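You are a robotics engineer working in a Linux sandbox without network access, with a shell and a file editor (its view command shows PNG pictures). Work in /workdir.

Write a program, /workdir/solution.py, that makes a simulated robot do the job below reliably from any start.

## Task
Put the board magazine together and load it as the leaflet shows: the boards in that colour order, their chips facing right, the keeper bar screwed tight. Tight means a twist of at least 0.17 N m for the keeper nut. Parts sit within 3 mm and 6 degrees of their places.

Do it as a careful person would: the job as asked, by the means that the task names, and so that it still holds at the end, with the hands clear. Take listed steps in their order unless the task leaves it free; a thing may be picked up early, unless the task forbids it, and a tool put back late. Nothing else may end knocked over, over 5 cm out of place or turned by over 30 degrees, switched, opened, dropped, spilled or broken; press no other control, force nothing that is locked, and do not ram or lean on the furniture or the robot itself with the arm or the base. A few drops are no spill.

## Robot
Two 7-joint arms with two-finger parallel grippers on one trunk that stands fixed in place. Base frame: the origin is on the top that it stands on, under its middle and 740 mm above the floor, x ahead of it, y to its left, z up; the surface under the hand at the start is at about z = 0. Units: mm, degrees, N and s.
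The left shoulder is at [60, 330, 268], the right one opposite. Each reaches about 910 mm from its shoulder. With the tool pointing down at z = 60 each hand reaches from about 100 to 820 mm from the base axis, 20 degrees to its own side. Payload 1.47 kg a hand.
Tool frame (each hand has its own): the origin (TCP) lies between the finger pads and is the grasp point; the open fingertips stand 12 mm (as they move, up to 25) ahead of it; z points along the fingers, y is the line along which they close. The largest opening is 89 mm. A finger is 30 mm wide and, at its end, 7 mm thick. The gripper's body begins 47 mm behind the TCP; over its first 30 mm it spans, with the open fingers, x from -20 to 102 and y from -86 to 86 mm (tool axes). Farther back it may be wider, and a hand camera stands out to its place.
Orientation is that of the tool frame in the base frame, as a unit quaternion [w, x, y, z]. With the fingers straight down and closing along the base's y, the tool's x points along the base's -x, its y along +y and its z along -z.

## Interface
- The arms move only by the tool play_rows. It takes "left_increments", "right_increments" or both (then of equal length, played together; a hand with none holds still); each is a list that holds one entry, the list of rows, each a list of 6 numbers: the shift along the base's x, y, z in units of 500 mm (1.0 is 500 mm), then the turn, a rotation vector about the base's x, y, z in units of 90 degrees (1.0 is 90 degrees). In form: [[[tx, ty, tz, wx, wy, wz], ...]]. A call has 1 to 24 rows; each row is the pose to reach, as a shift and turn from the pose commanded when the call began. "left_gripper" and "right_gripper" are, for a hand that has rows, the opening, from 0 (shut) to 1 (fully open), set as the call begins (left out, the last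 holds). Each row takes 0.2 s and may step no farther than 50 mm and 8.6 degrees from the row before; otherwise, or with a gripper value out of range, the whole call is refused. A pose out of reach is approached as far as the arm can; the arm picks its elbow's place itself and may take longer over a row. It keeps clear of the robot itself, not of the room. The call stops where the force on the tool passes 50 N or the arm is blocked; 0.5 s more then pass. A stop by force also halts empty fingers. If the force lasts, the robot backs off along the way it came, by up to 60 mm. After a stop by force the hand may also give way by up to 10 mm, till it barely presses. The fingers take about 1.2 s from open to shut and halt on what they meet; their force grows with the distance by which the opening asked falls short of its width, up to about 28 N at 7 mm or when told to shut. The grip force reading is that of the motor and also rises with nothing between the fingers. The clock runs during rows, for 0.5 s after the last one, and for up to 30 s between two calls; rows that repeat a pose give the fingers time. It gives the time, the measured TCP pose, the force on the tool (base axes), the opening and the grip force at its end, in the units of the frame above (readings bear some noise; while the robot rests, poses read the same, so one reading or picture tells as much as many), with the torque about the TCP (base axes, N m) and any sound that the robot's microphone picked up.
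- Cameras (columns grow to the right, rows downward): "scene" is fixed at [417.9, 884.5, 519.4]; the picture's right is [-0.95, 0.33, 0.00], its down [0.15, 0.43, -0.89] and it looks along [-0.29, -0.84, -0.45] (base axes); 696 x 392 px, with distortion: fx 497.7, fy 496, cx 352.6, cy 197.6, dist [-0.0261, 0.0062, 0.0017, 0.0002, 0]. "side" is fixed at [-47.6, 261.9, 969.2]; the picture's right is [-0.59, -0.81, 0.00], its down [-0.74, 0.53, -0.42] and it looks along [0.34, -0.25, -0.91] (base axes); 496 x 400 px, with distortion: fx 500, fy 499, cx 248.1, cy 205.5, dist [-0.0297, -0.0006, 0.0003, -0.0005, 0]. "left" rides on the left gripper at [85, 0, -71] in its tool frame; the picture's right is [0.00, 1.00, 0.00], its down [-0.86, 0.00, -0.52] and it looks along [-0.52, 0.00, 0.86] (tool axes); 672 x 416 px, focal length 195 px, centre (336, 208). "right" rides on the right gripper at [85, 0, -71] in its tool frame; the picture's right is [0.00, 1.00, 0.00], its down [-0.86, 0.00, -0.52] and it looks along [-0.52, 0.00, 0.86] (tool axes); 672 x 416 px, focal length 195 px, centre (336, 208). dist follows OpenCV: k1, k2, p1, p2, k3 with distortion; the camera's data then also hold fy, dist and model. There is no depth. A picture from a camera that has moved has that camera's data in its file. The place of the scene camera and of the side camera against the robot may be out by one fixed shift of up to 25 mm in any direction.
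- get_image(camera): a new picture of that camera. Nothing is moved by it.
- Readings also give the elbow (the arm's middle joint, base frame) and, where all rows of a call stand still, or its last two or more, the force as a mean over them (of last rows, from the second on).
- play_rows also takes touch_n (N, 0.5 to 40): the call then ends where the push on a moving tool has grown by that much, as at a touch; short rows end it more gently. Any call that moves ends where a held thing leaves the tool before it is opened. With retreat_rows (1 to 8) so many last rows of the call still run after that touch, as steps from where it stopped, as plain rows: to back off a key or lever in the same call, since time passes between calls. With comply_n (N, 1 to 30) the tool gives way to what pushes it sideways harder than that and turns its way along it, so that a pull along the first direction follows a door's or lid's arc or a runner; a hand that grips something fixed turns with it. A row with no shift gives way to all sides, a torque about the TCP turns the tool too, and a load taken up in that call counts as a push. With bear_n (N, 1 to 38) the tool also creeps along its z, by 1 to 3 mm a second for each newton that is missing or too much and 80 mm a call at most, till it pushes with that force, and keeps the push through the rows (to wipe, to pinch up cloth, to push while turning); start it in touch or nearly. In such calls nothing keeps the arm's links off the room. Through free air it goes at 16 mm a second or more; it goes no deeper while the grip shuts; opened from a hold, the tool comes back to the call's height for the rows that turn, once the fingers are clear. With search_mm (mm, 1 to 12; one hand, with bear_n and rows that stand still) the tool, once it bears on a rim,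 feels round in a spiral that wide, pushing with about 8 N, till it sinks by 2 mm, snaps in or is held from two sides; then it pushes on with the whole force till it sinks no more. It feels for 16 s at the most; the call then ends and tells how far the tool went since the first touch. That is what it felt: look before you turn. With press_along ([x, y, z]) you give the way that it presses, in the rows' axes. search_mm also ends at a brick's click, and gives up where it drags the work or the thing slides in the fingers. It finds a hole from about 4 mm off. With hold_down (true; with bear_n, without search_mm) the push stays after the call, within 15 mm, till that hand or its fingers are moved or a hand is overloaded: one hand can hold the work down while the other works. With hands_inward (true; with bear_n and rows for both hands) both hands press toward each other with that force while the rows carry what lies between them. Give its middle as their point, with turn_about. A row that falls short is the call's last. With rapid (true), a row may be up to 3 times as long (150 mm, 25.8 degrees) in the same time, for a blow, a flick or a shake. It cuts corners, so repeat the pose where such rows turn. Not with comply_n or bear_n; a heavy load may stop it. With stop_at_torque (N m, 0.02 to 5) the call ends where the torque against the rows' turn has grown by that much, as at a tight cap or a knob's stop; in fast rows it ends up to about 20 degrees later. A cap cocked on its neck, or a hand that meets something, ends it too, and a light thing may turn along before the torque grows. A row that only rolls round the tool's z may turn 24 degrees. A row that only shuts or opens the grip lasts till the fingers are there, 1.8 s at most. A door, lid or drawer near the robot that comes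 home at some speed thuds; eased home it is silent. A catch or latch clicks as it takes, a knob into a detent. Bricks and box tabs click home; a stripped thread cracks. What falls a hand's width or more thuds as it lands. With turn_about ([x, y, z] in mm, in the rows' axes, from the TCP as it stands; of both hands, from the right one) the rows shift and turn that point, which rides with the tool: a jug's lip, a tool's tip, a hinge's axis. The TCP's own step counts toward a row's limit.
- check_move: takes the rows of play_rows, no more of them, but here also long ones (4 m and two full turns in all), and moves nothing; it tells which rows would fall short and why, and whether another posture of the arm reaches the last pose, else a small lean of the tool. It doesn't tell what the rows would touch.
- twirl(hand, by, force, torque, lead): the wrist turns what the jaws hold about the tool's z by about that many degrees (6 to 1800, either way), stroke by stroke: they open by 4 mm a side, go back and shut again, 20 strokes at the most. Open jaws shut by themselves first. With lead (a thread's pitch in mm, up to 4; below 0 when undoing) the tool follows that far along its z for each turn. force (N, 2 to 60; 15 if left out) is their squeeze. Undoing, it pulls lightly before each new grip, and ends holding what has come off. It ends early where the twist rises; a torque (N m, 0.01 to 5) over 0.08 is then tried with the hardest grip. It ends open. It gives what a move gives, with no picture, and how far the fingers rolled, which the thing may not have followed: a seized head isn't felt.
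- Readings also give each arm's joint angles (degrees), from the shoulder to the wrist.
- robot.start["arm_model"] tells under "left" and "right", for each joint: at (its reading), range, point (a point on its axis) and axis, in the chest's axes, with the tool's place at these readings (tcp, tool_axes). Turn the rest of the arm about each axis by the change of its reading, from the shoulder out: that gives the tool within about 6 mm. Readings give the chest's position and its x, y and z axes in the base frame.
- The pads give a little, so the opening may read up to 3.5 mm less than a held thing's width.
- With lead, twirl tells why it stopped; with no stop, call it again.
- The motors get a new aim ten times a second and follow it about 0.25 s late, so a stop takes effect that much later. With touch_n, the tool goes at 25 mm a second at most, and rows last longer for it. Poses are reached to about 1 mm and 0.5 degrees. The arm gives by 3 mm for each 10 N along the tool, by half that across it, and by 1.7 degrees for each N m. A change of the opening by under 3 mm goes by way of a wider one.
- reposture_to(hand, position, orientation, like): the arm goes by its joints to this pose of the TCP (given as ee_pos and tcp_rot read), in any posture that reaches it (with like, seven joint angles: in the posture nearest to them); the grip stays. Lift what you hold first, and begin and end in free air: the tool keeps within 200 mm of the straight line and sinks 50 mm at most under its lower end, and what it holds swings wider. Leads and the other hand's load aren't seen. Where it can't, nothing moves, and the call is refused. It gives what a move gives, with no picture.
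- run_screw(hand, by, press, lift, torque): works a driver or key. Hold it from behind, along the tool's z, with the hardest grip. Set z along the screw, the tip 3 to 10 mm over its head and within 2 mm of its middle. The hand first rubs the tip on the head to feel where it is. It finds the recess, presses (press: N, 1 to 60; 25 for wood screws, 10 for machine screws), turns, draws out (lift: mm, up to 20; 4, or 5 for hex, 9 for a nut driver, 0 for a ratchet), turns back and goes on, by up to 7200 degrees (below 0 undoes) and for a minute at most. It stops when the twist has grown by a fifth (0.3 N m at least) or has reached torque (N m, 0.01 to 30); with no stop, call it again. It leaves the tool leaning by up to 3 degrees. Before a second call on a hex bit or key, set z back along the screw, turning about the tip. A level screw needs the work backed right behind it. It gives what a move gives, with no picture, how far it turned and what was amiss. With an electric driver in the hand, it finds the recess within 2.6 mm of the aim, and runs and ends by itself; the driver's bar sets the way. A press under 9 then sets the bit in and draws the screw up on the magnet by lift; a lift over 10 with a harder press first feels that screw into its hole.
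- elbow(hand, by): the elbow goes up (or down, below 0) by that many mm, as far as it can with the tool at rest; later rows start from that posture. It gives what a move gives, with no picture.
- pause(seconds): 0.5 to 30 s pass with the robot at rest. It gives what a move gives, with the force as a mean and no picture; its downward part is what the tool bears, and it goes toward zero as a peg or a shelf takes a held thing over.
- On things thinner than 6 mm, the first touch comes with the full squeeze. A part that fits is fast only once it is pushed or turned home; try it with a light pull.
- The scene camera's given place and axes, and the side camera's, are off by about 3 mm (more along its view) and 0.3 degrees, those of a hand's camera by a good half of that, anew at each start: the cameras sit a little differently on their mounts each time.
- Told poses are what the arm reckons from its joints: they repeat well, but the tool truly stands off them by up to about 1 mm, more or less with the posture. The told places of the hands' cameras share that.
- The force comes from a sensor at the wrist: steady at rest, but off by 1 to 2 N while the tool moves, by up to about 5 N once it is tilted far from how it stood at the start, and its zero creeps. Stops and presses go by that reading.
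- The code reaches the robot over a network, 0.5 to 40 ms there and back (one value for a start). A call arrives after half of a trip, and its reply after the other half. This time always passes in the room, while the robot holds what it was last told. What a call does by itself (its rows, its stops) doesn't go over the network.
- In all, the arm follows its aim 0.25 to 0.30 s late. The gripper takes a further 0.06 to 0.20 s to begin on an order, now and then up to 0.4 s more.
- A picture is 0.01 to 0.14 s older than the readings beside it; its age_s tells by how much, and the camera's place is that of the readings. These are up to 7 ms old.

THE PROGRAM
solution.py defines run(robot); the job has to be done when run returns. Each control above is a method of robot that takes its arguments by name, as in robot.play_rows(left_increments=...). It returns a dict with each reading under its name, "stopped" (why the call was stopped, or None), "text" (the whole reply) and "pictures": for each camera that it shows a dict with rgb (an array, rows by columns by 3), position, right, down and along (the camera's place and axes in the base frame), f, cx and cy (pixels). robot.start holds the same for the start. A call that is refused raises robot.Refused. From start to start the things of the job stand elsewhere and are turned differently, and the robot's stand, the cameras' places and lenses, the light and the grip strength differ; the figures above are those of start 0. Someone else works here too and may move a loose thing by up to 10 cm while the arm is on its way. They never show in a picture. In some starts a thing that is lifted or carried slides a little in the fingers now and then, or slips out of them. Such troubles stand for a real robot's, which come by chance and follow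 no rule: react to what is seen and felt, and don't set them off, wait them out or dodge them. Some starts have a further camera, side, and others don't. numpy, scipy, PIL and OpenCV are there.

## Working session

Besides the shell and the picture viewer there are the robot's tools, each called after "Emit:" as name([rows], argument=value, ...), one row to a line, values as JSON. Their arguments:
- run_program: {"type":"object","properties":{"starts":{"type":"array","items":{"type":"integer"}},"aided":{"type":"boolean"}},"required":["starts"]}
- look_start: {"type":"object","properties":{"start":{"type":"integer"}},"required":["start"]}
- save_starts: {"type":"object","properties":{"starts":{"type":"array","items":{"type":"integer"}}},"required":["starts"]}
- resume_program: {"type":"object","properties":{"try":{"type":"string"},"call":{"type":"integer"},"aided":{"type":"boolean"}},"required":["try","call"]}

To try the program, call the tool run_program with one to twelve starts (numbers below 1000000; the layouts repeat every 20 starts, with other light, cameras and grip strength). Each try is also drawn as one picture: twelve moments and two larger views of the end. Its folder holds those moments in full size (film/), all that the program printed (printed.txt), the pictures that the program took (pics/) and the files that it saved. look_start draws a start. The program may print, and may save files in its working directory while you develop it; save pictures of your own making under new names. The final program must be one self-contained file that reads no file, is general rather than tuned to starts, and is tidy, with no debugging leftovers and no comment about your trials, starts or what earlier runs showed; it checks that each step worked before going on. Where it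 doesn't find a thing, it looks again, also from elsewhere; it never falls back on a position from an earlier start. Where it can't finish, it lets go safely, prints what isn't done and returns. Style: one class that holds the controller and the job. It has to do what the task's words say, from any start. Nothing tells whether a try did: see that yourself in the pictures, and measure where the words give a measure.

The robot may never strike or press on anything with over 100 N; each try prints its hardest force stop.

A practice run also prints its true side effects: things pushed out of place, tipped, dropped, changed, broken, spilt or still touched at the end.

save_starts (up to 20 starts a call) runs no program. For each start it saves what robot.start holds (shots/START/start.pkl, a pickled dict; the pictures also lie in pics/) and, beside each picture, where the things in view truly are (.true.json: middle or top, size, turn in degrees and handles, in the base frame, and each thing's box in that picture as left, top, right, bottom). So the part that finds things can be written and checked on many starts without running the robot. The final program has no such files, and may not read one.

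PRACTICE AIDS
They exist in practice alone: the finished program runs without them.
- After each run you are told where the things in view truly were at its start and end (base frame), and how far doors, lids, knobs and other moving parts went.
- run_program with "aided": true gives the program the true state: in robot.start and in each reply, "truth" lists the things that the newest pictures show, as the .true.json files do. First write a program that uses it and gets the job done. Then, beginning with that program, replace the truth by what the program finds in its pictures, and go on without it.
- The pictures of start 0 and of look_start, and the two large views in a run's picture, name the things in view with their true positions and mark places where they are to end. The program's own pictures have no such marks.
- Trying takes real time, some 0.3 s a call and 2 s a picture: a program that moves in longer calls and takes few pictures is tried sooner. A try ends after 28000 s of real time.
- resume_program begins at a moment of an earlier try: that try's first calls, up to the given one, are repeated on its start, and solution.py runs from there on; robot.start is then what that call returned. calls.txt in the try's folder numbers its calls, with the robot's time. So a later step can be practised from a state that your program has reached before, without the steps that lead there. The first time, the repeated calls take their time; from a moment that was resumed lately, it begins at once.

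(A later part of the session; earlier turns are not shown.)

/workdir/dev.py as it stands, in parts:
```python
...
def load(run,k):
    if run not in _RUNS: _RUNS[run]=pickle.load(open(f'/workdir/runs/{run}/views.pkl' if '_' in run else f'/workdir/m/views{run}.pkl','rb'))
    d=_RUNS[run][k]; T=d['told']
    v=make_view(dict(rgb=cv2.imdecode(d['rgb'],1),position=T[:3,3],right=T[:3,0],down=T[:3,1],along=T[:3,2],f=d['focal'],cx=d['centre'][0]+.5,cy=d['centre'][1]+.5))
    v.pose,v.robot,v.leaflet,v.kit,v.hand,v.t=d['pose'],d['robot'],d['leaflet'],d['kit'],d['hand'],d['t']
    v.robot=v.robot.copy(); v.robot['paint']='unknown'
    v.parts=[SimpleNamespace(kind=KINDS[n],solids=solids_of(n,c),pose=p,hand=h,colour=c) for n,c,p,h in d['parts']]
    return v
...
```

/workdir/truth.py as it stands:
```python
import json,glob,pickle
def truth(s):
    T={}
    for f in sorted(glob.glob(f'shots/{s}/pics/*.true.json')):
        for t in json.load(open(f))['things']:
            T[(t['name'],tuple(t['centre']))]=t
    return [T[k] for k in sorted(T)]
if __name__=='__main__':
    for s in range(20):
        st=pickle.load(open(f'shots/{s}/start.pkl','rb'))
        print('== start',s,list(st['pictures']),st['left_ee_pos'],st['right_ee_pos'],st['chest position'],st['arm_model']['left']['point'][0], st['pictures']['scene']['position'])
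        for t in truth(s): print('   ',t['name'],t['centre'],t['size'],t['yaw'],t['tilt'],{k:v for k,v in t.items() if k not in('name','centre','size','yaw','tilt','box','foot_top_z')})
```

```bash
cd /workdir; cat src/c_vision.py
```

```text
# ---------------------------------------------------------------- pictures

def tint(rgb):
    """Lightness and two colour ratios, as logarithms: shade and colour cast drop out of their differences."""
    red, green, blue = np.moveaxis(np.asarray(rgb, np.float32) + 12, -1, 0)
    return np.stack([0.35 * np.log(red + green + blue), np.log(red / green), np.log((red + green) / (2 * blue))], -1)


TINT = {paint: tint(rgb) for paint, rgb in PAINT.items()}


def make_view(picture):
    """A hand camera's picture, balanced on the white of the gripper at its lower edge."""
    rgb = picture['rgb'].astype(np.float32)
    white = np.median(rgb[-45:-5, rgb.shape[1] // 2 - 100:rgb.shape[1] // 2 + 100].reshape(-1, 3), 0) + 1
    rgb *= np.clip(white.mean() / white, 0.8, 1.25)
    told = squared(frame(*(picture[key] for key in ('position', 'right', 'down', 'along'))))
    return SimpleNamespace(rgb=rgb, tint=tint(rgb), focal=picture['f'], told=told,
                           centre=np.array([picture['cx'], picture['cy']]) - 0.5)


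def project(view, points):
    """The pixels of points, and their depths."""
    local = (points - view.pose[:3, 3]) @ view.pose[:3, :3]
    return view.centre + view.focal * local[..., :2] / np.maximum(local[..., 2:], 1), local[..., 2]


def rays_through(view, pixels):
    """The rays through pixels, each one unit deep."""
    return np.column_stack([(pixels - view.centre) / view.focal, np.ones(len(pixels))]) @ view.pose[:3, :3].T


def in_picture(view, pixels, margin=4):
    return ((pixels > margin) & (pixels < np.array(view.rgb.shape[1::-1]) - 1 - margin)).all(-1)


def sample(image, pixels):
    grid = pixels.reshape(len(pixels), -1, 2).astype(np.float32)
    values = cv2.remap(image, grid, None, cv2.INTER_LINEAR, borderMode=cv2.BORDER_REPLICATE)
    return values.reshape(pixels.shape[:-1] + image.shape[2:])


def silhouette(eye, piece, spacing):
    """Points on the outline of one solid, with the outline's direction there."""
    edges = EDGES[bool(piece['round'])]
    facing = edges[:, 2:] @ moved(inverse(piece['box']), eye) > 1
    ends = moved(piece['box'], edges[facing[:, 0] != facing[:, 1], :2])
    span = ends[:, 1] - ends[:, 0]
    counts = np.maximum(np.round(length(span, axis=1) / spacing).astype(int), int(piece['round']))
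    share = np.concatenate([[]] + [(np.arange(n) + 0.5) / max(n, 1) for n in counts])
    edge = np.repeat(np.arange(len(ends)), counts)
    return ends[edge, 0] + share[:, None] * span[edge], unit(span)[edge]


def outline(view, solids, others, spacing):
    """The points of the solids' outlines that are in sight: for each its place, its pixel, the outward direction
    there and the change of tint that is expected across it, which is zero where a paint meets its like."""
    eye, scene = view.pose[:3, 3], joined(solids, others, view.robot)
    found = [silhouette(eye, piece, spacing) for piece in solids]
    points, along = (np.vstack(column) for column in zip(*found))
    owner = np.repeat(np.arange(len(solids)), [len(f[0]) for f in found])
    pixels, depth = project(view, points)
    keep = (depth > 20) & in_picture(view, pixels) & (solids['paint'][owner] != 'steel')
    points, along, owner, pixels, depth = (a[keep] for a in (points, along, owner, pixels, depth))
    normal = unit(project(view, points + along)[0] - pixels)[:, ::-1] * (1, -1)
    inward = project(view, 0.98 * points + 0.02 * solids['box'][owner, :3, 3])[0] - pixels
    normal *= -np.sign((inward * normal).sum(1, keepdims=True))
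    probes = np.vstack([pixels - 1.2 * normal, pixels + 1.5 * normal, pixels])
    reach, hit = (a.reshape(3, -1) for a in cast(eye, rays_through(view, probes), scene))
    paints = np.append(scene['paint'], 'room')
    tints = np.array([TINT.get(paint, TINT['room']) for paint in paints])
    contrast = tints[owner] - tints[hit[1]]
    contrast[(np.abs(contrast[:, 0]) < 0.11) | (hit[1] < 0) | (paints[hit[1]] == 'unknown'), 0] = 0
    distinct = length(contrast, axis=1) > np.where(paints[hit[1]] == 'unknown', 0.3, 0.08)
    crease = (hit[1] >= 0) & (hit[1] < len(solids)) & (paints[hit[1]] == paints[owner])
    keep = ((paints[hit[0]] == paints[owner]) & (hit[0] >= 0) & (hit[0] < len(solids)) & (reach[2] > depth - 1.5)
            & (distinct | crease))
    return points[keep], pixels[keep], normal[keep], contrast[keep]


def profiles(image, pixels, normal, offsets):
    """The image along short lines across an outline: at the offsets, and at two more half pixels on either side."""
    wider = np.r_[offsets[0] - (1, 0.5), offsets, offsets[-1] + (0.5, 1)]
    line = pixels[:, None] + wider[:, None] * normal[:, None]
    sideways = (normal[:, ::-1] * (1, -1))[:, None]
    return sum(sample(image, line + k * sideways) for k in (-1.2, 0, 1.2)) / 3


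def edge_profiles(view, pose, solids, others, offsets, spacing):
    """Across each outline point: how well the picture shows the expected edge at each offset (pixels), how
    sharply it changes there, and how far the point moves across for each part of a small twist of the pose."""
    found = outline(view, placed(pose, solids), others, spacing)
    points, pixels, normal, contrast = (column[found[3].any(1)] for column in found)
    if not len(points):
        return np.zeros((0, len(offsets))), np.zeros((0, len(offsets))), np.zeros((0, 6))
    tints, rgb = (profiles(image, pixels, normal, offsets) for image in (view.tint, view.rgb))
    match = np.einsum('nsc,nc->ns', tints[:, :-4] - tints[:, 4:], contrast / (contrast ** 2).sum(1, keepdims=True))
    sharpness = length(rgb[:, 1:-3] - rgb[:, 3:-1], axis=2)
    depth = project(view, points)[1][:, None]
    across = np.column_stack([normal * view.focal, -((pixels - view.centre) * normal).sum(1)]) / depth
    across = across @ view.pose[:3, :3].T @ pose[:3, :3]
    return match, sharpness, np.hstack([across, np.radians(np.cross(moved(inverse(pose), points), across))])


def best_twist(match, slopes, offsets, spread):
    """Searches the twists within about twice the spread for the one that lays most points on edges."""
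    random = np.random.default_rng(0)
    some = random.permutation(len(match))[:350]
    match, slopes = np.clip(match[some] / 0.5, 0, 1).astype(np.float32), slopes[some]
    best = np.zeros((1, 6))
    for scale, blur in ((1.0, 3.0), (0.45, 2.0), (0.2, 1.2), (0.08, 0.6)):
        soft = cv2.GaussianBlur(match, (25, 1), blur)
        tried = np.vstack([best, best[random.integers(len(best), size=1200)]
                           + random.normal(size=(1200, 6)) * spread * scale])
        index = np.clip(np.round((tried @ slopes.T - offsets[0]) * 2).astype(int), 0, len(offsets) - 1)
        score = soft[np.arange(len(soft)), index].mean(1) - 0.002 * ((tried / spread) ** 2).sum(1)
        best = tried[np.argsort(-score)[:12]]
    return best[0]


def fit_pose(views, solids, others, guess, spread, pivot=None, spacing=2.0):
    """Moves solids from a guessed pose till their outline lies on the edges in the views. The spread tells how far
    the guess may be out (mm and degrees), in its own frame or the pivot's. Also gives the share of the outline seen."""
    pose = pivot = guess if pivot is None else pivot
    solids, spread = placed(inverse(pivot) @ guess, solids), np.array(spread, float)
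    for reach, window in ((30, None), (6, 2.5), (4, 1.5)):
        offsets = np.arange(-reach, reach + 0.1, 0.5)
        match, sharpness, slopes = (np.vstack(column) for column in zip(
            *(edge_profiles(view, pose, solids, others, offsets, spacing) for view in views)))
        if len(match) < 12:
            return guess, 0.0
        if window is None:
            pose = pose @ twist(best_twist(match, slopes, offsets, spread))
            continue
        rows, change, so_far = np.arange(len(match)), np.zeros(6), untwist(inverse(pivot) @ pose)
        for _ in range(4):
            peak = np.where(np.abs(offsets - (slopes @ change)[:, None]) <= window, match, -9).argmax(1)
            seen = match[rows, peak] > 0.15
            close = np.abs(offsets - offsets[peak, None]) <= 1
            peak = np.clip(np.where(close, sharpness, -1).argmax(1), 1, len(offsets) - 2)
            before, top, after = (sharpness[rows, peak + k] for k in (-1, 0, 1))
            bend = np.minimum(before - 2 * top + after, -1e-6)
            found = offsets[peak] + np.clip(0.25 * (before - after) / bend, -0.25, 0.25)
            for _ in range(3):
                weight = seen / (1 + ((found - slopes @ change) / (0.3 * window)) ** 2) / 0.8 ** 2
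                change = np.linalg.solve((slopes.T * weight) @ slopes + np.diag(spread ** -2),
                                         slopes.T @ (weight * found) - so_far / spread ** 2)
        pose = pose @ twist(change)
    return pose @ inverse(pivot) @ guess, float(np.mean(seen & (np.abs(found - slopes @ change) < 1.0)))


def misfit(tints, expected):
    """From 0 to 1: how unlike the expected tint these are, with allowance for light and shade. Glare makes
    a dark paint much lighter and a strong one paler; bright steel may mirror something dark."""
    darkness, hue = np.maximum(2 - expected[..., 0], 0), expected[..., 1:]
    strength = length(hue, axis=-1)
    palest = np.where(strength > 0.5, 0.5, 1)
    share = np.clip((tints[..., 1:] * hue).sum(-1) / np.maximum(strength, 0.01) ** 2, palest, 1)
    lighter = tints[..., 0] - expected[..., 0]
    shade = np.where(expected[..., 0] < TINT['bright'][0], 0.27, 0.47)
    light = np.maximum(np.maximum(lighter - 0.17 - 0.6 * darkness, -lighter - shade), 0) / 0.1
    allowed = 0.09 + 0.5 * share * strength + 0.33 * darkness
    colour = length(tints[..., 1:] - share[..., None] * hue, axis=-1) / allowed
    return np.minimum(light ** 2 + colour ** 2, 1)


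def find_kit(view):
    """The kit's rough place in the frame of the view's pose, by sliding its colours over the table."""
    cell, reach = 5, 400
    x, y = np.mgrid[-350:950:cell, -900:900:cell]
    pixels, depth = project(view, np.stack([x, y, np.full_like(x, 15)], -1))
    tints, seen = sample(view.tint, pixels), in_picture(view, pixels) & (depth > 20)
    gain = {paint: ((misfit(tints, TINT['table']) - misfit(tints, TINT[paint]) - 0.4) * seen).astype(np.float32)
            for paint in ('beige', 'grey', 'foam')}
    across = np.mgrid[-reach:reach:cell, -reach:reach:cell]
    rays = np.column_stack([*across.reshape(2, -1), np.full(across[0].size, -1e5)])
    found = []
    for yaw in range(-40, 41, 2):
        hit = cast((0, 0, 1e5), rays, placed(turn(z=yaw), KIT))[1].reshape(across[0].shape)
        paints = np.append(KIT['paint'], 'table')[hit]
        score = sum(cv2.matchTemplate(gain[paint], np.float32(paints == paint), cv2.TM_CCORR) for paint in gain)
        best = np.unravel_index(score.argmax(), score.shape)
        found.append((score[best], x[best] + reach, y[best] + reach, yaw))
    return shift(*max(found)[1:3]) @ turn(z=max(found)[3])


def calibrate(views):
    """How the camera truly sits on its mount: the correction with which the kit stands still in all views."""
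    def errors(unknown):
        mount, kit = twist(unknown[:6]), shift(*unknown[6:8]) @ turn(z=unknown[8])
        misses = np.array([untwist(inverse(view.told @ mount) @ kit @ view.pose) for view in views])
        return np.append(unknown[:6] / (2, 2, 3, 0.25, 0.25, 0.25), misses / (0.8, 0.8, 0.8, 0.12, 0.12, 0.12))

    kit = views[0].told @ inverse(views[0].pose)
    return twist(least_squares(errors, np.r_[np.zeros(6), kit[:2, 3], heading(kit)], loss='soft_l1').x[:6])


def blobs(mask, least):
    """The middles of the patches of a mask, the largest first."""
    _, _, stats, middles = cv2.connectedComponentsWithStats(mask.astype(np.uint8))
    order = 1 + np.argsort(-stats[1:, cv2.CC_STAT_AREA])
    return middles[order[stats[order, cv2.CC_STAT_AREA] >= least]]


def colour_at(view, points):
    """The paint of a board or a plate that shows at these points, or None."""
    pixels, depth = project(view, points)
    if not (in_picture(view, pixels) & (depth > 20)).all():
        return None
    hue = np.median(sample(view.tint, pixels), 0)[1:]
    paint = max((*COLOURS, 'yellow'), key=lambda paint: unit(TINT[paint][1:]) @ hue)
    return paint if unit(TINT[paint][1:]) @ hue > max(0.25, 0.85 * length(hue)) else None


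def read_leaflet(view):
    """Finds the leaflet's plan of the magazine by its two red nuts. Gives the leaflet's pose and the boards'
    colours from left to right, or None."""
    sheet = shift(z=4) @ turn(y=-LEAFLET_LEAN)
    plan = shift(PLAN_HEIGHT, PLAN_Y) @ np.diag([PLAN_SCALE, PLAN_SCALE, 1, 1])
    middle, eye = (sheet @ plan)[:3, 3], view.pose[:3, 3]
    rays = rays_through(view, blobs(view.tint[..., 1] > 0.5, 20))
    spots = [eye + ray * (middle[2] - eye[2]) / ray[2] for ray in rays if ray[2] < -0.1]
    for left, right in ((a, b) for a in spots for b in spots if a[1] - b[1] > 90):
        scale = length(left - right) / (2 * STUD_Y * PLAN_SCALE)
        if abs(scale - 1) > 0.08:
            continue
        left, right = (eye + (spot - eye) / scale for spot in (left, right))
        along = unit(left - right)
        leaflet = frame((left + right) / 2, np.cross(along, (0, 0, 1)), along, (0, 0, 1)) @ shift(*-middle)
        colours = [colour_at(view, moved(leaflet @ sheet @ plan, [(s * x, y, 0) for s in SIDES for x in range(15, 27)]))
                   for y in GROOVES]
        if all(colour in COLOURS for colour in colours):
            return leaflet @ shift(z=4 - leaflet[2, 3]), colours
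    return None


def compare(view, known, sought):
    """Notes in the view how far away the known things are at each pixel, and how unlike them the pixel looks.
    On wide level faces smaller changes tell, and a pixel that looks like the rest of its face counts below zero.
    The leaflet is left out where its drawings could pass for the kind of part that is sought."""
    stride, scene, (height, width) = 4, joined(known, view.robot), view.rgb.shape[:2]
    rows, columns = np.mgrid[stride / 2:height:stride, stride / 2:width:stride] - 0.5
    rays = rays_through(view, np.column_stack([columns.ravel(), rows.ravel()]))
    reach, hit = (np.concatenate(column).reshape(rows.shape) for column in zip(
        *(cast(view.pose[:3, 3], some, scene) for some in np.array_split(rays, 8))))
    paints, reach = np.append(scene['paint'], 'unknown')[hit], np.minimum(reach, 2000)
    paints[(reach > 900) | (paints == 'steel') | (paints == 'paper') & (sought not in (BOARD, PLATE))] = 'unknown'
    level = view.pose[2, 3] + reach * rays[:, 2].reshape(rows.shape) > scene['box'][hit, 2, 2:].sum(-1) - 0.1

    def enlarged(coarse):
        return cv2.resize(coarse.astype(np.float32), (width, height), interpolation=cv2.INTER_NEAREST)

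    view.depth, view.odd = enlarged(reach), np.ones((height, width), np.float32)
    for paint in np.unique(paints):
        near = cv2.dilate(enlarged(paints == paint), np.ones((7, 7))) > 0
        view.odd[near] = np.minimum(view.odd[near], misfit(view.tint[near], TINT[paint]) if paint in TINT else 0)
    smooth = cv2.blur(view.tint, (3, 3))
    for paint in ('table', 'beige', 'grey', 'foam'):
        face = cv2.erode(enlarged((paints == paint) & level), np.ones((7, 7))) > 0
        bare = smooth[face & (view.odd < 0.7)]
        if len(bare) > 300:
            change = smooth[face] - np.median(bare[bare[:, 0] >= np.percentile(bare[:, 0], 65)], 0)
            darker = np.minimum(-change[:, 0] / 0.07, 1.7) * (paint == 'grey' and sought is WALL)
            unlike = np.maximum(length(change[:, 1:], axis=1) / 0.07, darker)
            view.odd[face] = np.clip(1.4 * np.maximum(unlike, 1 + view.odd[face] ** 2) - 1.8, -0.4, 1)


def evidence(views, solids):
    """In pixels: how much better the solids explain what the compared views show than the known things do."""
    total, tints = 0.0, np.array([TINT[paint] for paint in solids['paint']])
    for view in views:
        corners, depth = project(view, moved(solids['box'], EDGES[False][:, 0]).reshape(-1, 3))
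        low, high = np.clip([corners.min(0), corners.max(0) + 1], 0, view.rgb.shape[1::-1]).astype(int)
        rows, columns = np.mgrid[low[1]:high[1], low[0]:high[0]].reshape(2, -1)
        if len(rows) and depth.min() > 5:
            reach, hit = cast(view.pose[:3, 3], rays_through(view, np.column_stack([columns, rows])), solids)
            gain = view.odd[rows, columns] - misfit(view.tint[rows, columns], tints[hit])
            total += gain[reach < view.depth[rows, columns] + 5].sum()
    return total


def surface(piece, random, count=90):
    """Points spread over a solid's surface, with outward normals as long as the area that each stands for."""
    half = length(piece['box'][:3, :3], axis=0)
    areas = 8 * half.prod() / half
    axis = random.choice(3, count, p=areas / areas.sum())
    points = random.uniform(-1, 1, (count, 3))
    normals = np.eye(3)[axis] * np.sign(points)
    points = np.where(normals, normals, points)
    if piece['round']:
        points[:, :2] = unit(points[:, :2]) * np.abs(points[:, :2]).max(1, keepdims=True)
        normals[axis < 2] = points[axis < 2] * (1, 1, 0)
    return moved(piece['box'], points), normals * areas.sum() / count


def search_poses(views, bulk):
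    """Rough poses for one solid anywhere in the compared views: a swarm of poses closes in on the
    unexplained pixels of its colour. Gives the best few that differ."""
    random = np.random.default_rng(0)
    points, normals = surface(bulk, random)
    gains = [view.odd - misfit(view.tint, TINT[bulk['paint']]) for view in views]
    seeds = []
    for view, gain in zip(views, gains):
        rows, columns = np.nonzero(cv2.erode(gain, np.ones((3, 3))) > 0.4)
        rays = rays_through(view, np.column_stack([columns, rows]))
        seeds.append(view.pose[:3, 3] + rays * view.depth[rows, columns, None]
                     - rays / np.maximum(-rays[:, 2:], 0.3) * random.exponential(20, (len(rays), 1)))
    seeds = np.vstack(seeds)
    if len(seeds) < 8:
        return []

    def scores(poses):
        at, outward = moved(poses, points), normals @ poses[:, :3, :3].swapaxes(1, 2)
        total = -20.0 * np.maximum(-at[..., 2].min(1), 0) - 2.0 * poses[:, 2, 3]
        for view, gain in zip(views, gains):
            pixels, depth = project(view, at)
            facing = np.maximum((outward * (view.pose[:3, 3] - at)).sum(2), 0)
            area = facing * view.focal ** 2 / np.maximum(depth, 60) ** 3
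            shown = in_picture(view, pixels) & (depth > 20) & (depth < sample(view.depth, pixels) + 5)
            total += (sample(gain, pixels) * area * shown).sum(1)
        return total

    def random_poses(turns, places):
        poses = np.tile(np.eye(4), (len(places), 1, 1))
        poses[:, :3, :3], poses[:, :3, 3] = turns.as_matrix(), places
        return poses

    angles = random.uniform(0, 360, (3000, 3))
    angles[:2000, 1] = 90 * random.integers(2, size=2000)
    angles[:1500, 2] = 0
    places = seeds[random.integers(len(seeds), size=3000)]
    swarm = random_poses(Rotation.from_euler('ZXY', angles, degrees=True), places)
    swarm = swarm[np.argsort(-scores(swarm))[:150]]
    for scale in np.geomspace(1, 0.06, 18):
        steps = random.normal(size=(len(swarm) * 12, 6)) * scale * (12, 12, 12, 20, 20, 20)
        steps[::12] = 0
        tried = np.repeat(swarm, 12, 0) @ random_poses(Rotation.from_rotvec(steps[:, 3:], degrees=True), steps[:, :3])
        score = scores(tried).reshape(-1, 12)
        best = (12 * np.arange(len(swarm)) + score.argmax(1))[np.argsort(-score.max(1))]
        swarm = tried[best[:max(30, int(0.85 * len(best)))]]
    different = []
    for pose in swarm:
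        if all(length((pose - other)[:3, 3]) > 12 or np.abs(np.diag(pose[:3, :3].T @ other[:3, :3])).max() < 0.96
               for other in different):
            different.append(pose)
    return different[:5]


def ranked_fits(views, solids, known, guesses, spread, pivot=None):
    """Fits the solids from each guessed pose. For each it gives the pose, the share of its outline that is seen
    and its evidence; first for the one that explains the compared views best."""
    fits = [fit_pose(views, solids, known, guess, spread, pivot) for guess in guesses]
    return sorted(((pose, seen, evidence(views, placed(pose, solids))) for pose, seen in fits),
                  key=lambda fit: -fit[2] * (1 + fit[1]))


def edge_score(views, solids, known):
    """How well the details of the solids show: an outline point counts for them where the picture changes as
    expected and against them where it does not; a crease within one paint counts where it shows."""
    total = 0.0
    for view in views:
        _, pixels, normal, contrast = outline(view, solids, known, 2.0)
        if len(pixels):
            tints = profiles(view.tint, pixels, normal, np.arange(-1, 1.1, 0.5))
            change, size = tints[:, :-4] - tints[:, 4:], length(contrast, axis=1)
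            along = np.einsum('nsc,nc->ns', change, unit(contrast))
            match = (along - 0.8 * length(change - along[..., None] * unit(contrast)[:, None], axis=2)).max(1)
            total += np.clip(match[size > 0] / size[size > 0] / 0.1 - 1, -1, 1).sum()
            total += np.clip(np.abs(change[size == 0, :, 0]).max(1) / 0.02 - 1, 0, 1).sum()
    return total


def best_by_edges(views, solids, known, guesses, spread, pivot):
    """Fits the solids from guesses that fill much the same space. Gives the pose whose details show best,
    and the share of its outline that is seen."""
    fits = [fit_pose(views, solids, known, guess, spread, pivot) for guess in guesses]
    return max(fits, key=lambda fit: edge_score(views, placed(fit[0], solids), known))
```

```bash
cd /workdir; cat lg.sh debug_tail.py x_drop.py; ls runs | tail -15; ls runs/023_start156 | head
```

```text
#!/bin/bash
# lg.sh file from to [regex-exclude]
awk -v a=${2:-0} -v b=${3:-1e9} '$1>=a && $1<=b' $1 | grep -Ev "${4:-elbow|  look|park}" | sed -E 's/F \[0, 0, 0\] //; s/ +/ /g; s/\[ /[/g; s/ \]/]/g' | cut -c1-${W:-190}


# ---- development only: logging
import pickle, time, traceback
np.set_printoptions(precision=1, suppress=True, linewidth=200)
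_LOG = open(globals().get('LOGNAME', 'log.txt'), 'w')
_VIEWS = []
_B = [None]
def _log(*a): print(f"{_B[0].reading['t']:7.1f} {time.process_time():5.0f}", *a, file=_LOG, flush=True)
def _name(it): return it.kind.name.split()[-1] + str([i for i, p in enumerate(_B[0].parts) if p is it][0])
def _p(T): return None if T is None else untwist(T)
def _wrap(name, before=None, after=None):
    inner = getattr(MagazineBuilder, name)
    def outer(self, *a, **k):
        _B[0] = self
        if before: before(self, *a, **k)
        try: r = inner(self, *a, **k)
        except (InterruptedError, RuntimeError) as e:
            if not getattr(e, 'logged', 0): _log('!!', name, e); e.logged = 1
            raise
        if after: after(self, r, *a, **k)
        return r
    setattr(MagazineBuilder, name, outer)
def _after_call(self, r, control, **k):
    h = k.get('hand') or ('left' if 'left_increments' in k else 'right'); R = self.reading
    o = {x: v for x, v in k.items() if 'increments' not in x and x not in ('hand', 'press_along', 'position', 'orientation', 'like') and 'gripper' not in x}
    if r or o or control[0] == 'r' or length(R[h + '_contact_force']) > 3 or h + '_gripper' in k:
        _log('   ', h[0], control[:5], o or '', self.tool(h)[:3, 3], 'F', R[h + '_contact_force'], 'op', R[h + '_opening'], [round(j) for j in R[h + '_joint angles']], r[:110], R.get('fingers rolled', ''))
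_wrap('call', after=_after_call)
def _after_look(self, v, hand):
    _VIEWS.append(dict(t=self.reading['t'], hand=hand, rgb=v.raw, told=v.told, pose=v.pose, robot=v.robot, focal=v.focal, centre=v.centre, leaflet=self.leaflet,
                       parts=[(p.kind.name, getattr(p, 'colour', None), p.pose, p.hand) for p in self.parts], truth=v.truth, kit=self.kit[hand]))
    _log('  look', len(_VIEWS) - 1, hand[0], v.matched, v.pose[:3, 3], 'kit', np.array2string(_p(self.kit[hand]), precision=2))
_wrap('look', after=_after_look)
_mv = make_view
def make_view(picture):
    v = _mv(picture); v.raw = picture['rgb']; v.truth = None; return v
_fp = fit_pose
def fit_pose(views, solids, others, guess, spread, pivot=None, spacing=2.0):
    pose, seen = _fp(views, solids, others, guess, spread, pivot, spacing)
    caller = traceback.extract_stack(limit=2)[0].name
    if (caller == 'inspect' or traceback.extract_stack(limit=3)[0].name == 'check_hold' and caller == '<genexpr>') or (caller == 'register' and seen < 0.7):
        _log('  fit', caller, len(views), round(seen, 2), 'moved', _p(inverse(guess) @ pose), 'at', _p(pose))
    return pose, seen
_lk = ranked_fits
def ranked_fits(views, solids, known, guesses, spread, pivot=None):
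    R = _lk(views, solids, known, guesses, spread, pivot)
    for r in R[:1 + (len(R) > 2)]: _log('  likeliest', len(views), len(guesses), _p(r[0]), 'lean', round(lean_of(r[0])), round(r[1], 2), round(r[2]))
    return R
_cal = calibrate
def calibrate(views):
    m = _cal(views); _log('mount', np.array2string(_p(m), precision=2), [np.array2string(_p(v.told @ m @ inverse(v.pose)), precision=2) for v in views]); return m
_wrap('install', before=lambda s, it: _log('INSTALL', _name(it), getattr(it, 'colour', ''), 'goal', _p(it.goal)), after=lambda s, r, it: _log('HOME', _name(it), error_of(it)[0], round(error_of(it)[1], 1)))
_wrap('take', before=lambda s, it, p: _log('take', _name(it), p.hand, 'cost', round(p.cost, 1), 'op', p.opening, 'w', p.grasp.width, 'tip', moved(p.grasp.pose, (0, 0, fingertip(p.grasp.width))), 'z', (it.pose @ p.grasp.pose)[:3, 2] * 10, 'x', (it.pose @ p.grasp.pose)[:3, 0] * 10))
_wrap('lower', before=lambda s, it, goal, drop: _log('lower drop', drop, 'hold change', _p(it.grasp.pose @ it.hold)), after=lambda s, r, it, goal, drop: _log('lowered', r, step_between(goal, it.pose)))
_wrap('drag', before=lambda s, it, p: _log('DRAG', _name(it), p.hand, round(p.cost, 1), 'way', p.way, 'tool', p.tool[:3, 3], p.tool[:3, 2] * 10, p.tool[:3, 0] * 10))
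_wrap('drift_of_walls', after=lambda s, r, v: _log('!! drift', _p(r)) if length(untwist(r)) > .1 else 0)
for _n in ('locate', 'hand_over', 'tighten', 'lay_down', 'press_home'): _wrap(_n, before=lambda s, it, n=_n: _log(n.upper(), _name(it)), after=lambda s, r, it, n=_n: _log(n, 'gave', r, _p(it.pose)))
_wrap('park', before=lambda s, h: _log('park', h))
_wrap('read_racks', after=lambda s, r, v: _log('racks', [b.colour for b in s.boards], s.order))
def run(robot):
    b = _B[0] = MagazineBuilder(robot)
    try: b.do_job()
    finally:
        for v in _VIEWS: v['rgb'] = cv2.imencode('.jpg', v['rgb'], [cv2.IMWRITE_JPEG_QUALITY, 97, cv2.IMWRITE_JPEG_SAMPLING_FACTOR, 0x111111])[1]
        pickle.dump(_VIEWS, open(globals().get('VIEWNAME', 'views.pkl'), 'wb'))
def _why(self, r, hand, goal, opening):
    if r is not None: return
    final = self.reach(hand, goal)
    if final is None: return _log('  noroute: goal out of reach', hand, _p(goal))
    A = self.surroundings(hand); O = joined(A.things, A.robot); out = []
    for J in (self.joints(hand), final):
        B = self.body(hand, J)[2:]; gaps = np.array([[clearance(B[i:i+1], O[j:j+1], 20) for j in range(len(O))] for i in range(len(B))])
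        i, j = np.unravel_index(gaps.argmin(), gaps.shape)
        out += [J.round(), 'room', round(self.room(hand, J, A, 30, opening), 1), 'piece', i, 'vs', O['paint'][j], O['box'][j, :3, 3], gaps.min().round(1), '|']
    _log('  noroute', hand, 'from', self.tool(hand)[:3, 3], 'to', goal[:3, 3], *out)
_wrap('route', after=_why)
_be = best_by_edges
def best_by_edges(views, solids, known, guesses, spread, pivot):
    F = [fit_pose(views, solids, known, g, spread, pivot) for g in guesses]; S = [edge_score(views, placed(f[0], solids), known) for f in F]
    k = int(np.argmax(S)); _log('  edges', len(views), k, np.round(S).astype(int), _p(F[k][0]), 'lean', round(lean_of(F[k][0])), round(F[k][1], 2)); return F[k]
_mvi = MagazineBuilder.move
def _move(self, hand, *poses, **k):
    try: return _mvi(self, hand, *poses, **k)
    except InterruptedError as e:
        if 'did not get' in str(e): _log('!! move', e, 'goal', _p(poses[-1]), 'at', _p(self.tool(hand)), self.joints(hand).round(), self.joints(OTHER[hand]).round(), self.reading['text'][:200].replace('\n', ' ')); e.logged = 1
        raise
MagazineBuilder.move = _move
for _n in ('put_in', 'travel'): _wrap(_n)


# ---- development only: lets parts fall on purpose, to test the recovery
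_RNG = [None]; _DROPS = {}
_trv = MagazineBuilder.travel
def _travel(self, hand, goal, opening=None, make_room=True):
    item = self.load(hand)
    if _RNG[0] is None:
        r = _RNG[0] = np.random.default_rng(int(self.robot.start['pictures']['left']['rgb'].sum()) % 100000)
        for i in [*r.choice([0, 1, 99]).reshape(1), r.choice([2, 3]), *r.choice(range(4, 12), 2, replace=False), r.choice([12, 99]), r.choice([13, 14])]:
            _DROPS[int(i)] = r.uniform(0.1, 0.95)
        print('drops', _DROPS)
    i = [k for k, p in enumerate(self.parts) if p is item]
    if i and i[0] in _DROPS:
        way = self.route(hand, goal, self.opening(hand))
        if way:
            path = path_through([self.tool(hand), *way, goal], 5); n = int(_DROPS.pop(i[0]) * len(path))
            self.move(hand, *path[:n][::5], path[n])
            _log('DROP', _name(item), _p(item.pose)); item.hand, item.sure = None, False
            self.grip(hand, min(self.opening(hand) + 12, 88)); raise InterruptedError('dropped on purpose')
    return _trv(self, hand, goal, opening, make_room)
MagazineBuilder.travel = _travel
_ins = MagazineBuilder.install
def _install(self, item):
    try: _ins(self, item)
    except RuntimeError as e:
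        print('FAILED', _name(item), e); _log('FAILED', _name(item), e)
        if item.kind is WALL or item.kind is NUT: raise
        if item.hand: self.lay_down(item)
MagazineBuilder.install = _install
022_start136
022_start137
022_start138
022_start139
023_start140
023_start142
023_start144
023_start145
023_start146
023_start149
023_start152
023_start154
023_start155
023_start156
024_start149
calls.txt
film
film.png
log.txt
pics
printed.txt
solution.py
views.pkl
```

```bash
cd /workdir; W=200 ./lg.sh runs/023_start156/log.txt 395 600 "elbow|park|likeliest|edges|fit " | head -120
```

```text
 395.4 107 l play_ {'touch_n': 6} [-36.2 238.6 60.7] F [-0.6, -0.2, 0.5] op 21.4 [-34, -29, 1, 174, 19, 45, 42] 
 396.8 107 l play_ [-36.5 238.2 59.6] F [-1.1, -0.2, 0.7] op 3.9 [-34, -28, 1, 174, 19, 45, 42] 
 400.3 107 DROP plate2 [-36.5 224.8 155.4 0. 0.1 90.3]
 401.5 107 l play_ [-36.5 237.7 184.9] F [-0.8, -0.3, 0.6] op 16.0 [-37, -48, 0, 162, 13, 76, 50] 
 401.5 107 !! travel dropped on purpose
 401.5 107 LOCATE plate2
 406.9 107 l play_ [60.5 224.9 208.5] F [-0.5, 0.1, 0.4] op 88.9 [-20, -12, 10, 132, -2, 85, 20] 
 406.9 107 look 37 l True [159.4 268.8 241.9] kit [285.14 169.8 0.2 -0.04 -0.09 0.17]
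 412.3 107 l play_ [61.5 225. 208.4] F [-0.5, -0.2, 0.4] op 88.9 [-8, -12, -2, 132, -4, 85, -108] 
 414.1 107 l play_ [60.7 225.3 208.4] F [-0.5, -0.1, 0.4] op 88.9 [-6, -12, -4, 132, -5, 85, -128] 
 414.1 108 look 38 l True [52.3 150.4 291.5] kit [285.31 170.66 0.25 -0.12 -0.01 0.22]
 419.6 108 l play_ [60.2 224.8 208.1] F [-0.4, -0.1, 0.3] op 88.9 [-16, -12, 6, 132, -3, 85, 0] 
 424.2 108 l play_ [60.5 225. 208.6] F [-0.6, -0.2, 0.3] op 88.9 [-29, -13, 18, 132, -1, 85, 108] 
 425.3 108 l repos [60.5 225.1 208.7] F [-0.6, -0.5, 0.4] op 88.9 [-13, -12, 3, 132, -3, 85, 111] 
 425.3 108 look 39 l True [52.6 299.9 291.3] kit [285.47 170.19 0.61 -0.18 -0.06 0.2]
 434.7 113 l play_ [-56.8 220.8 132.6] F [-0.4, 0.0, 0.5] op 88.9 [-1, -31, -13, 160, -11, 76, 25] 
 434.7 113 look 40 l True [41.4 262.8 166.4] kit [285.17 170.88 -0.03 -0.15 -0.05 0.22]
 440.3 113 l play_ [-98.8 261.5 132.4] F [-0.9, -0.1, 0.2] op 88.9 [2, -53, -50, 162, -24, 82, -71] 
 443.3 113 l play_ [-116.1 280.4 132.6] F [-0.7, 0.0, 0.6] op 88.9 [-2, -72, -62, 163, -34, 88, -110] 
 445.3 113 l repos [-116. 280.4 132.1] F [-1.0, -0.1, 0.4] op 88.9 [-62, -38, -2, 165, 10, 75, -157] 
 445.3 114 look 41 l True [-115.5 232.6 233.8] kit [286.49 171.25 -0.85 -0.16 -0.09 0.26]
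 450.8 114 l play_ [-100.2 256. 111.4] F [-0.6, 0.2, 0.5] op 88.9 [-75, -40, 35, 165, 22, 75, -46] 
 455.8 114 l play_ [-80.8 227. 90.1] F [-0.8, 0.0, 0.2] op 88.9 [-83, -66, 71, 163, 44, 86, 67] 
 457.8 114 l play_ [-77.1 220.4 87.4] F [-0.6, 0.2, 0.2] op 88.9 [-82, -74, 74, 163, 48, 91, 87] 
 460.1 114 l repos [-77. 220.2 87.1] F [-0.7, 0.1, 0.1] op 88.9 [-15, -28, 0, 168, -7, 65, 140] 
 460.1 114 look 42 l True [-113.8 262.6 183.4] kit [286.36 171.39 -1.14 -0.21 0.1 0.22]
 460.1 118 locate gave None [-116.9 220. 4.2 63.3 74. 75.4]
 460.1 129 DRAG plate2 right 59.9 way [-0. -70. 0.] tool [-114. 199.4 31.5] [-0. 0. -10.] [7.1 -7.1 -0.]
 487.7 129 l repos [38.9 1.3 806.4] F [-0.3, 0.2, 0.6] op 88.9 [29, -35, 0, 78, 1, 72, 0] 
 492.2 129 r play_ [-98. 192. 123.5] F [-0.2, 0.3, 0.3] op 0.0 [80, 58, -1, 45, 2, 77, 123] 
 492.2 129 !! move the right arm did not get there: it fell short goal [-114. 199.4 71.5 -166.3 68.9 0.] at [-98. 192. 123.5 166. -67.7 -1.8] [80. 58. -1. 45. 2. 77. 123.] [29. -35. 0. 78. 1. 72. -0.]
 492.2 153 DRAG plate2 right 77.4 way [-0. -100. 0.] tool [-114. 191.1 35.3] [-0. 3.4 -9.4] [0. 9.4 3.4]
 522.2 154 r play_ [-95.6 158.7 186.3] F [-0.6, -0.1, 0.3] op 0.0 [59, 32, 24, 87, -8, 48, 12] 
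 523.1 154 r play_ [-102.6 155. 190.] F [-0.4, -0.2, 0.4] op 0.0 [58, 30, 25, 91, -9, 45, 6] 
 523.1 154 !! move the right arm did not get there: it fell short goal [-114. 191.1 75.3 -116.4 -116.4 -20.5] at [-102.6 155. 190. -128.7 -102.3 -13.6] [58. 30. 25. 91. -9. 45. 6.] [29. -35. 0. 78. 1.
 523.1 199 FAILED plate2 the end plate lies where no hand can take it
 523.1 199 HOME plate2 [-116.9 124.6 -59.8] 115.3
 523.1 199 INSTALL plate3 goal [0. -95.5 64. 0. 0. 0.7]
 523.1 202 take plate3 right cost 7.7 op 22 w 4 tip [-15. 0. 6.] z [0. 0. -10.] x [-0. -10. 0.]
 554.4 202 r repos [-102.4 154.5 190.1] F [-0.6, 0.0, 0.2] op 0.0 [77, 28, 2, 91, 7, 45, -4] 
 560.2 202 r play_ [-26.4 -189.3 161.9] F [-0.1, -0.2, -0.1] op 21.8 [70, -16, -13, 145, -4, 49, 128] 
 561.9 202 r play_ [-36.4 -240.2 120.7] F [-0.1, -0.2, 0.0] op 21.8 [65, -20, -12, 156, -6, 44, 148] 
 561.9 202 look 43 r True [-33.9 -325.6 193.6] kit [282.68 170.31 0.72 0.23 -0.04 0.04]
 565.4 203 r play_ {'touch_n': 6} [-35.9 -239.4 70.2] F [-0.1, 0.0, 0.4] op 21.8 [65, -11, -12, 159, -4, 32, 147] 
 566.7 203 r play_ [-35.8 -239.4 70.3] F [-0.2, -0.2, 0.0] op 21.8 [65, -11, -12, 159, -4, 32, 147] 
 568.3 203 r play_ {'touch_n': 6} [-35.7 -239.5 60.2] F [0.0, -0.3, 0.2] op 21.8 [65, -9, -12, 159, -3, 30, 146] 
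 569.7 203 r play_ [-35.7 -239.5 60.] F [-0.3, -0.1, 0.3] op 3.9 [65, -9, -12, 159, -3, 30, 146] 
 576.2 203 r play_ [13.9 -91.4 166.7] F [-0.8, 4.6, 4.4] op 3.9 [76, 4, -17, 123, 2, 52, 58] 
 576.2 203 !! move the right arm did not get there: it fell short goal [14.8 -95.3 163. 180. 1.1 -0.3] at [13.9 -91.4 166.7 -179.1 -1.2 -0.3] [76. 4. -17. 123. 2. 52. 58.] [29. -35. 0. 78. 1. 72. -0.]
 579.0 203 r play_ [16.5 -99.5 166.1] F [-2.8, -6.9, 14.5] op 3.9 [74, 4, -16, 123, 2, 54, 57] 
 579.0 203 !! move the right arm did not get there: it fell short goal [14.8 -95.3 163. 180. 1.1 -0.3] at [16.5 -99.5 166.1 179.3 0.8 -1.] [74. 4. -16. 123. 2. 54. 57.] [29. -35. 0. 78. 1. 72. -0.] t:
 581.7 203 r play_ [13.5 -91.1 163.1] F [-2.6, 3.2, 10.1] op 3.9 [74, 4, -14, 123, 2, 52, 58] 
 587.4 203 l play_ [98.4 19.4 304.6] F [-0.8, -0.1, 0.6] op 69.8 [16, -32, -10, 140, 28, 68, 44] 
 590.4 203 l play_ [22.8 32.1 181.9] F [-0.7, 0.3, 0.7] op 69.8 [10, -31, -14, 160, 39, 66, 57] 
 590.4 204 look 44 l True [44.9 143.2 173.9] kit [284.47 170.63 0.22 0.03 0.01 0.13]
 590.4 204 look 45 r True [96.2 -92.4 235.] kit [284.45 170.17 0.17 -0.04 0.18 0.03]
 593.5 205 r play_ [13.7 -91.4 161.4] F [-11.9, -7.9, 44.6] op 3.9 [79, 5, -20, 123, 3, 52, 56] 
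 593.5 205 !! move the right arm did not get there: it fell short goal [14.2 -94.7 142.4 180. 1.2 -0.3] at [13.7 -91.4 161.4 -179.5 -1.4 0.4] [79. 5. -20. 123. 3. 52. 56.] [10. -31. -14. 160. 39. 66. 
```

```bash
cd /workdir; cat dev.py | head -70; export OMP_NUM_THREADS=1; python3 - <<'E'
import pickle,cv2,numpy as np
V=pickle.load(open('runs/023_start156/views.pkl','rb'))
ims=[cv2.imdecode(V[i]['rgb'],1)[...,::-1] for i in (42,43,44,45)]
cv2.imwrite('v/a.png',np.vstack([np.hstack(ims[:2]),np.hstack(ims[2:])]))
E
```

```text
import pickle,sys,time,importlib.util,glob
open('/workdir/_core.py','w').write(''.join(open(f).read() for f in sorted(glob.glob('/workdir/src/[a-z]_*.py'))))
from _core import *
np.set_printoptions(precision=2,suppress=True,linewidth=200)
from truth import truth
def start(s): return pickle.load(open(f'/workdir/shots/{s}/start.pkl','rb'))
def origin(s):
    b=[t for t in truth(s) if t['name']=='keeper bar'][0]['centre']; return np.array([b[0]-88,b[1],0.])
def tpose(p,R): return frame(p,*np.array(R).T)
def qpose(p,q): return tpose(p,Rotation.from_quat([*q[1:],q[0]]).as_matrix())
def initial():
    P=[]
    for x,y,c in [(46,-200,'green'),(46,-280,'green'),(126,-280,'blue'),(126,-200,'red'),(126,280,'green'),(46,280,'blue'),(126,200,'blue'),(46,200,'red')]:
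        P.append((shift(x,y,8)@turn(x=4)@shift(z=44),board_solids(c)))
    for s in (1,-1): P.append((shift(-36,s*225,30)@turn(z=90),plate_solids()))
    P.append((shift(129.5,0,44)@turn(z=90),wall_solids())); P.append((shift(162.5,0,44)@turn(z=-90),wall_solids()))
    P.append((shift(88,0,20)@turn(z=90),bar_solids()))
    return P
def draw(view,solids,others,sc=2,sp=3,im=None,col=(0,255,255)):
    if im is None: im=cv2.resize(np.clip(255*(view.rgb[:,:,::-1]/255)**.8,0,255).astype(np.uint8),None,fx=sc,fy=sc,interpolation=cv2.INTER_CUBIC)
    for p in outline(view,solids,others,sp)[1]:
        q=np.round((p+.5)*sc-.5).astype(int); im[max(q[1],0):q[1]+1+(sc>1),max(q[0],0):q[0]+1+(sc>1)]=col
    return im
def from_truth(t,O):
    n=t['name']; c=np.array(t['centre'])-O
    if 'wall' in n:
        T=shift(*c)@turn(z=t['yaw'])@shift(y=1.5); return T,wall_solids()
    if 'plate' in n: return shift(*c)@turn(z=t['yaw']),plate_solids()
    if 'finished board' in n:
        T=shift(*c)@turn(z=t['yaw'])@turn(x=4 if t['tilt']>=4 else 0)@shift(y=1.65); return T,board_solids(n.split()[0])
    if n=='keeper bar': return shift(*c)@turn(z=90),bar_solids()
    if n=='keeper nut': return shift(*c),nut_solids()
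def crop_montage(ims,cols):
    while len(ims)%cols: ims.append(ims[0]*0)
    return np.vstack([np.hstack(ims[i:i+cols]) for i in range(0,len(ims),cols)])
KINDS={k.name:k for k in (WALL,PLATE,BOARD,BAR,NUT)}
def solids_of(name,col): return {'wall':wall_solids,'end plate':plate_solids,'keeper bar':bar_solids,'keeper nut':nut_solids}[name]() if name!='board' else board_solids(col or 'unknown')
_RUNS={}
def load(run,k):
    if run not in _RUNS: _RUNS[run]=pickle.load(open(f'/workdir/runs/{run}/views.pkl' if '_' in run else f'/workdir/m/views{run}.pkl','rb'))
    d=_RUNS[run][k]; T=d['told']
    v=make_view(dict(rgb=cv2.imdecode(d['rgb'],1),position=T[:3,3],right=T[:3,0],down=T[:3,1],along=T[:3,2],f=d['focal'],cx=d['centre'][0]+.5,cy=d['centre'][1]+.5))
    v.pose,v.robot,v.leaflet,v.kit,v.hand,v.t=d['pose'],d['robot'],d['leaflet'],d['kit'],d['hand'],d['t']
    v.robot=v.robot.copy(); v.robot['paint']='unknown'
    v.parts=[SimpleNamespace(kind=KINDS[n],solids=solids_of(n,c),pose=p,hand=h,colour=c) for n,c,p,h in d['parts']]
    return v
def things(v,*wo): return joined(KIT,KIT_FITTINGS,v.leaflet,*(placed(p.pose,p.solids) for i,p in enumerate(v.parts) if p.pose is not None and i not in wo))
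def crop(v,im,at,sc,w,h):
    c=((project(v,np.array(at,float))[0]+.5)*sc).astype(int); c=np.clip(c,0,im.shape[1::-1])+800; im=cv2.copyMakeBorder(im,800,800,800,800,0)
    return im[c[1]-h//2:c[1]+h//2,c[0]-w//2:c[0]+w//2]
def label(im,t): return cv2.putText(im.copy(),str(t),(4,14),0,.5,(255,255,255),1)
```

View /workdir/v/a.png

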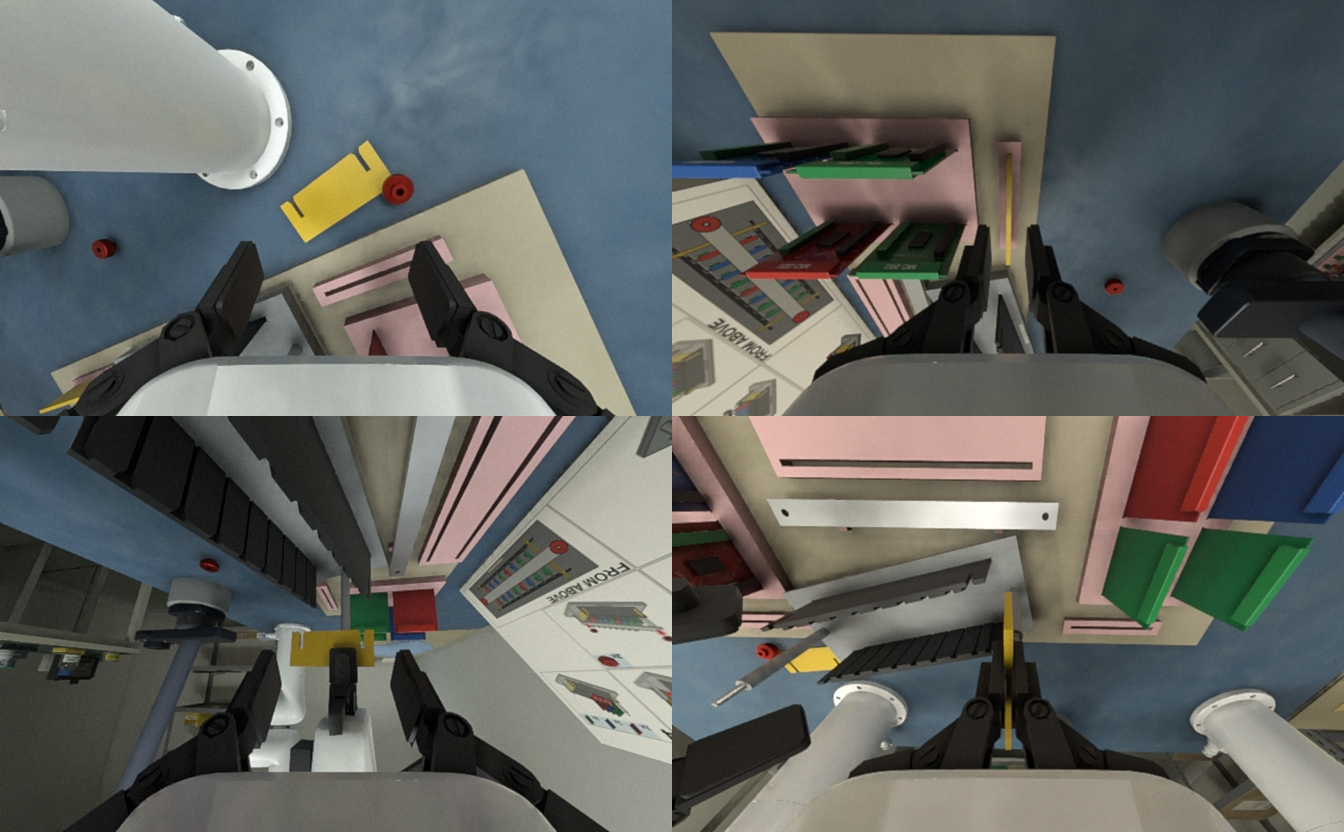

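```bash
cd /workdir; awk '{ if ($0 ~ /t=?[ ]*(4[6-9][0-9]|5[0-6][0-9])\./) print }' runs/023_start156/calls.txt | cut -c1-220 | head -40; head -3 runs/023_start156/calls.txt | cut -c1-300; ls runs/023_start156/film
```

```text
1 2.1 s reposture_to
2 4.8 s play_rows
3 4.9 s get_image
00_0s.png
01_103s.png
02_215s.png
03_443s.png
04_725s.png
05_1251s.png
06_1540s.png
07_2102s.png
08_2590s.png
09_3529s.png
10_4122s.png
11_4569s.png
```

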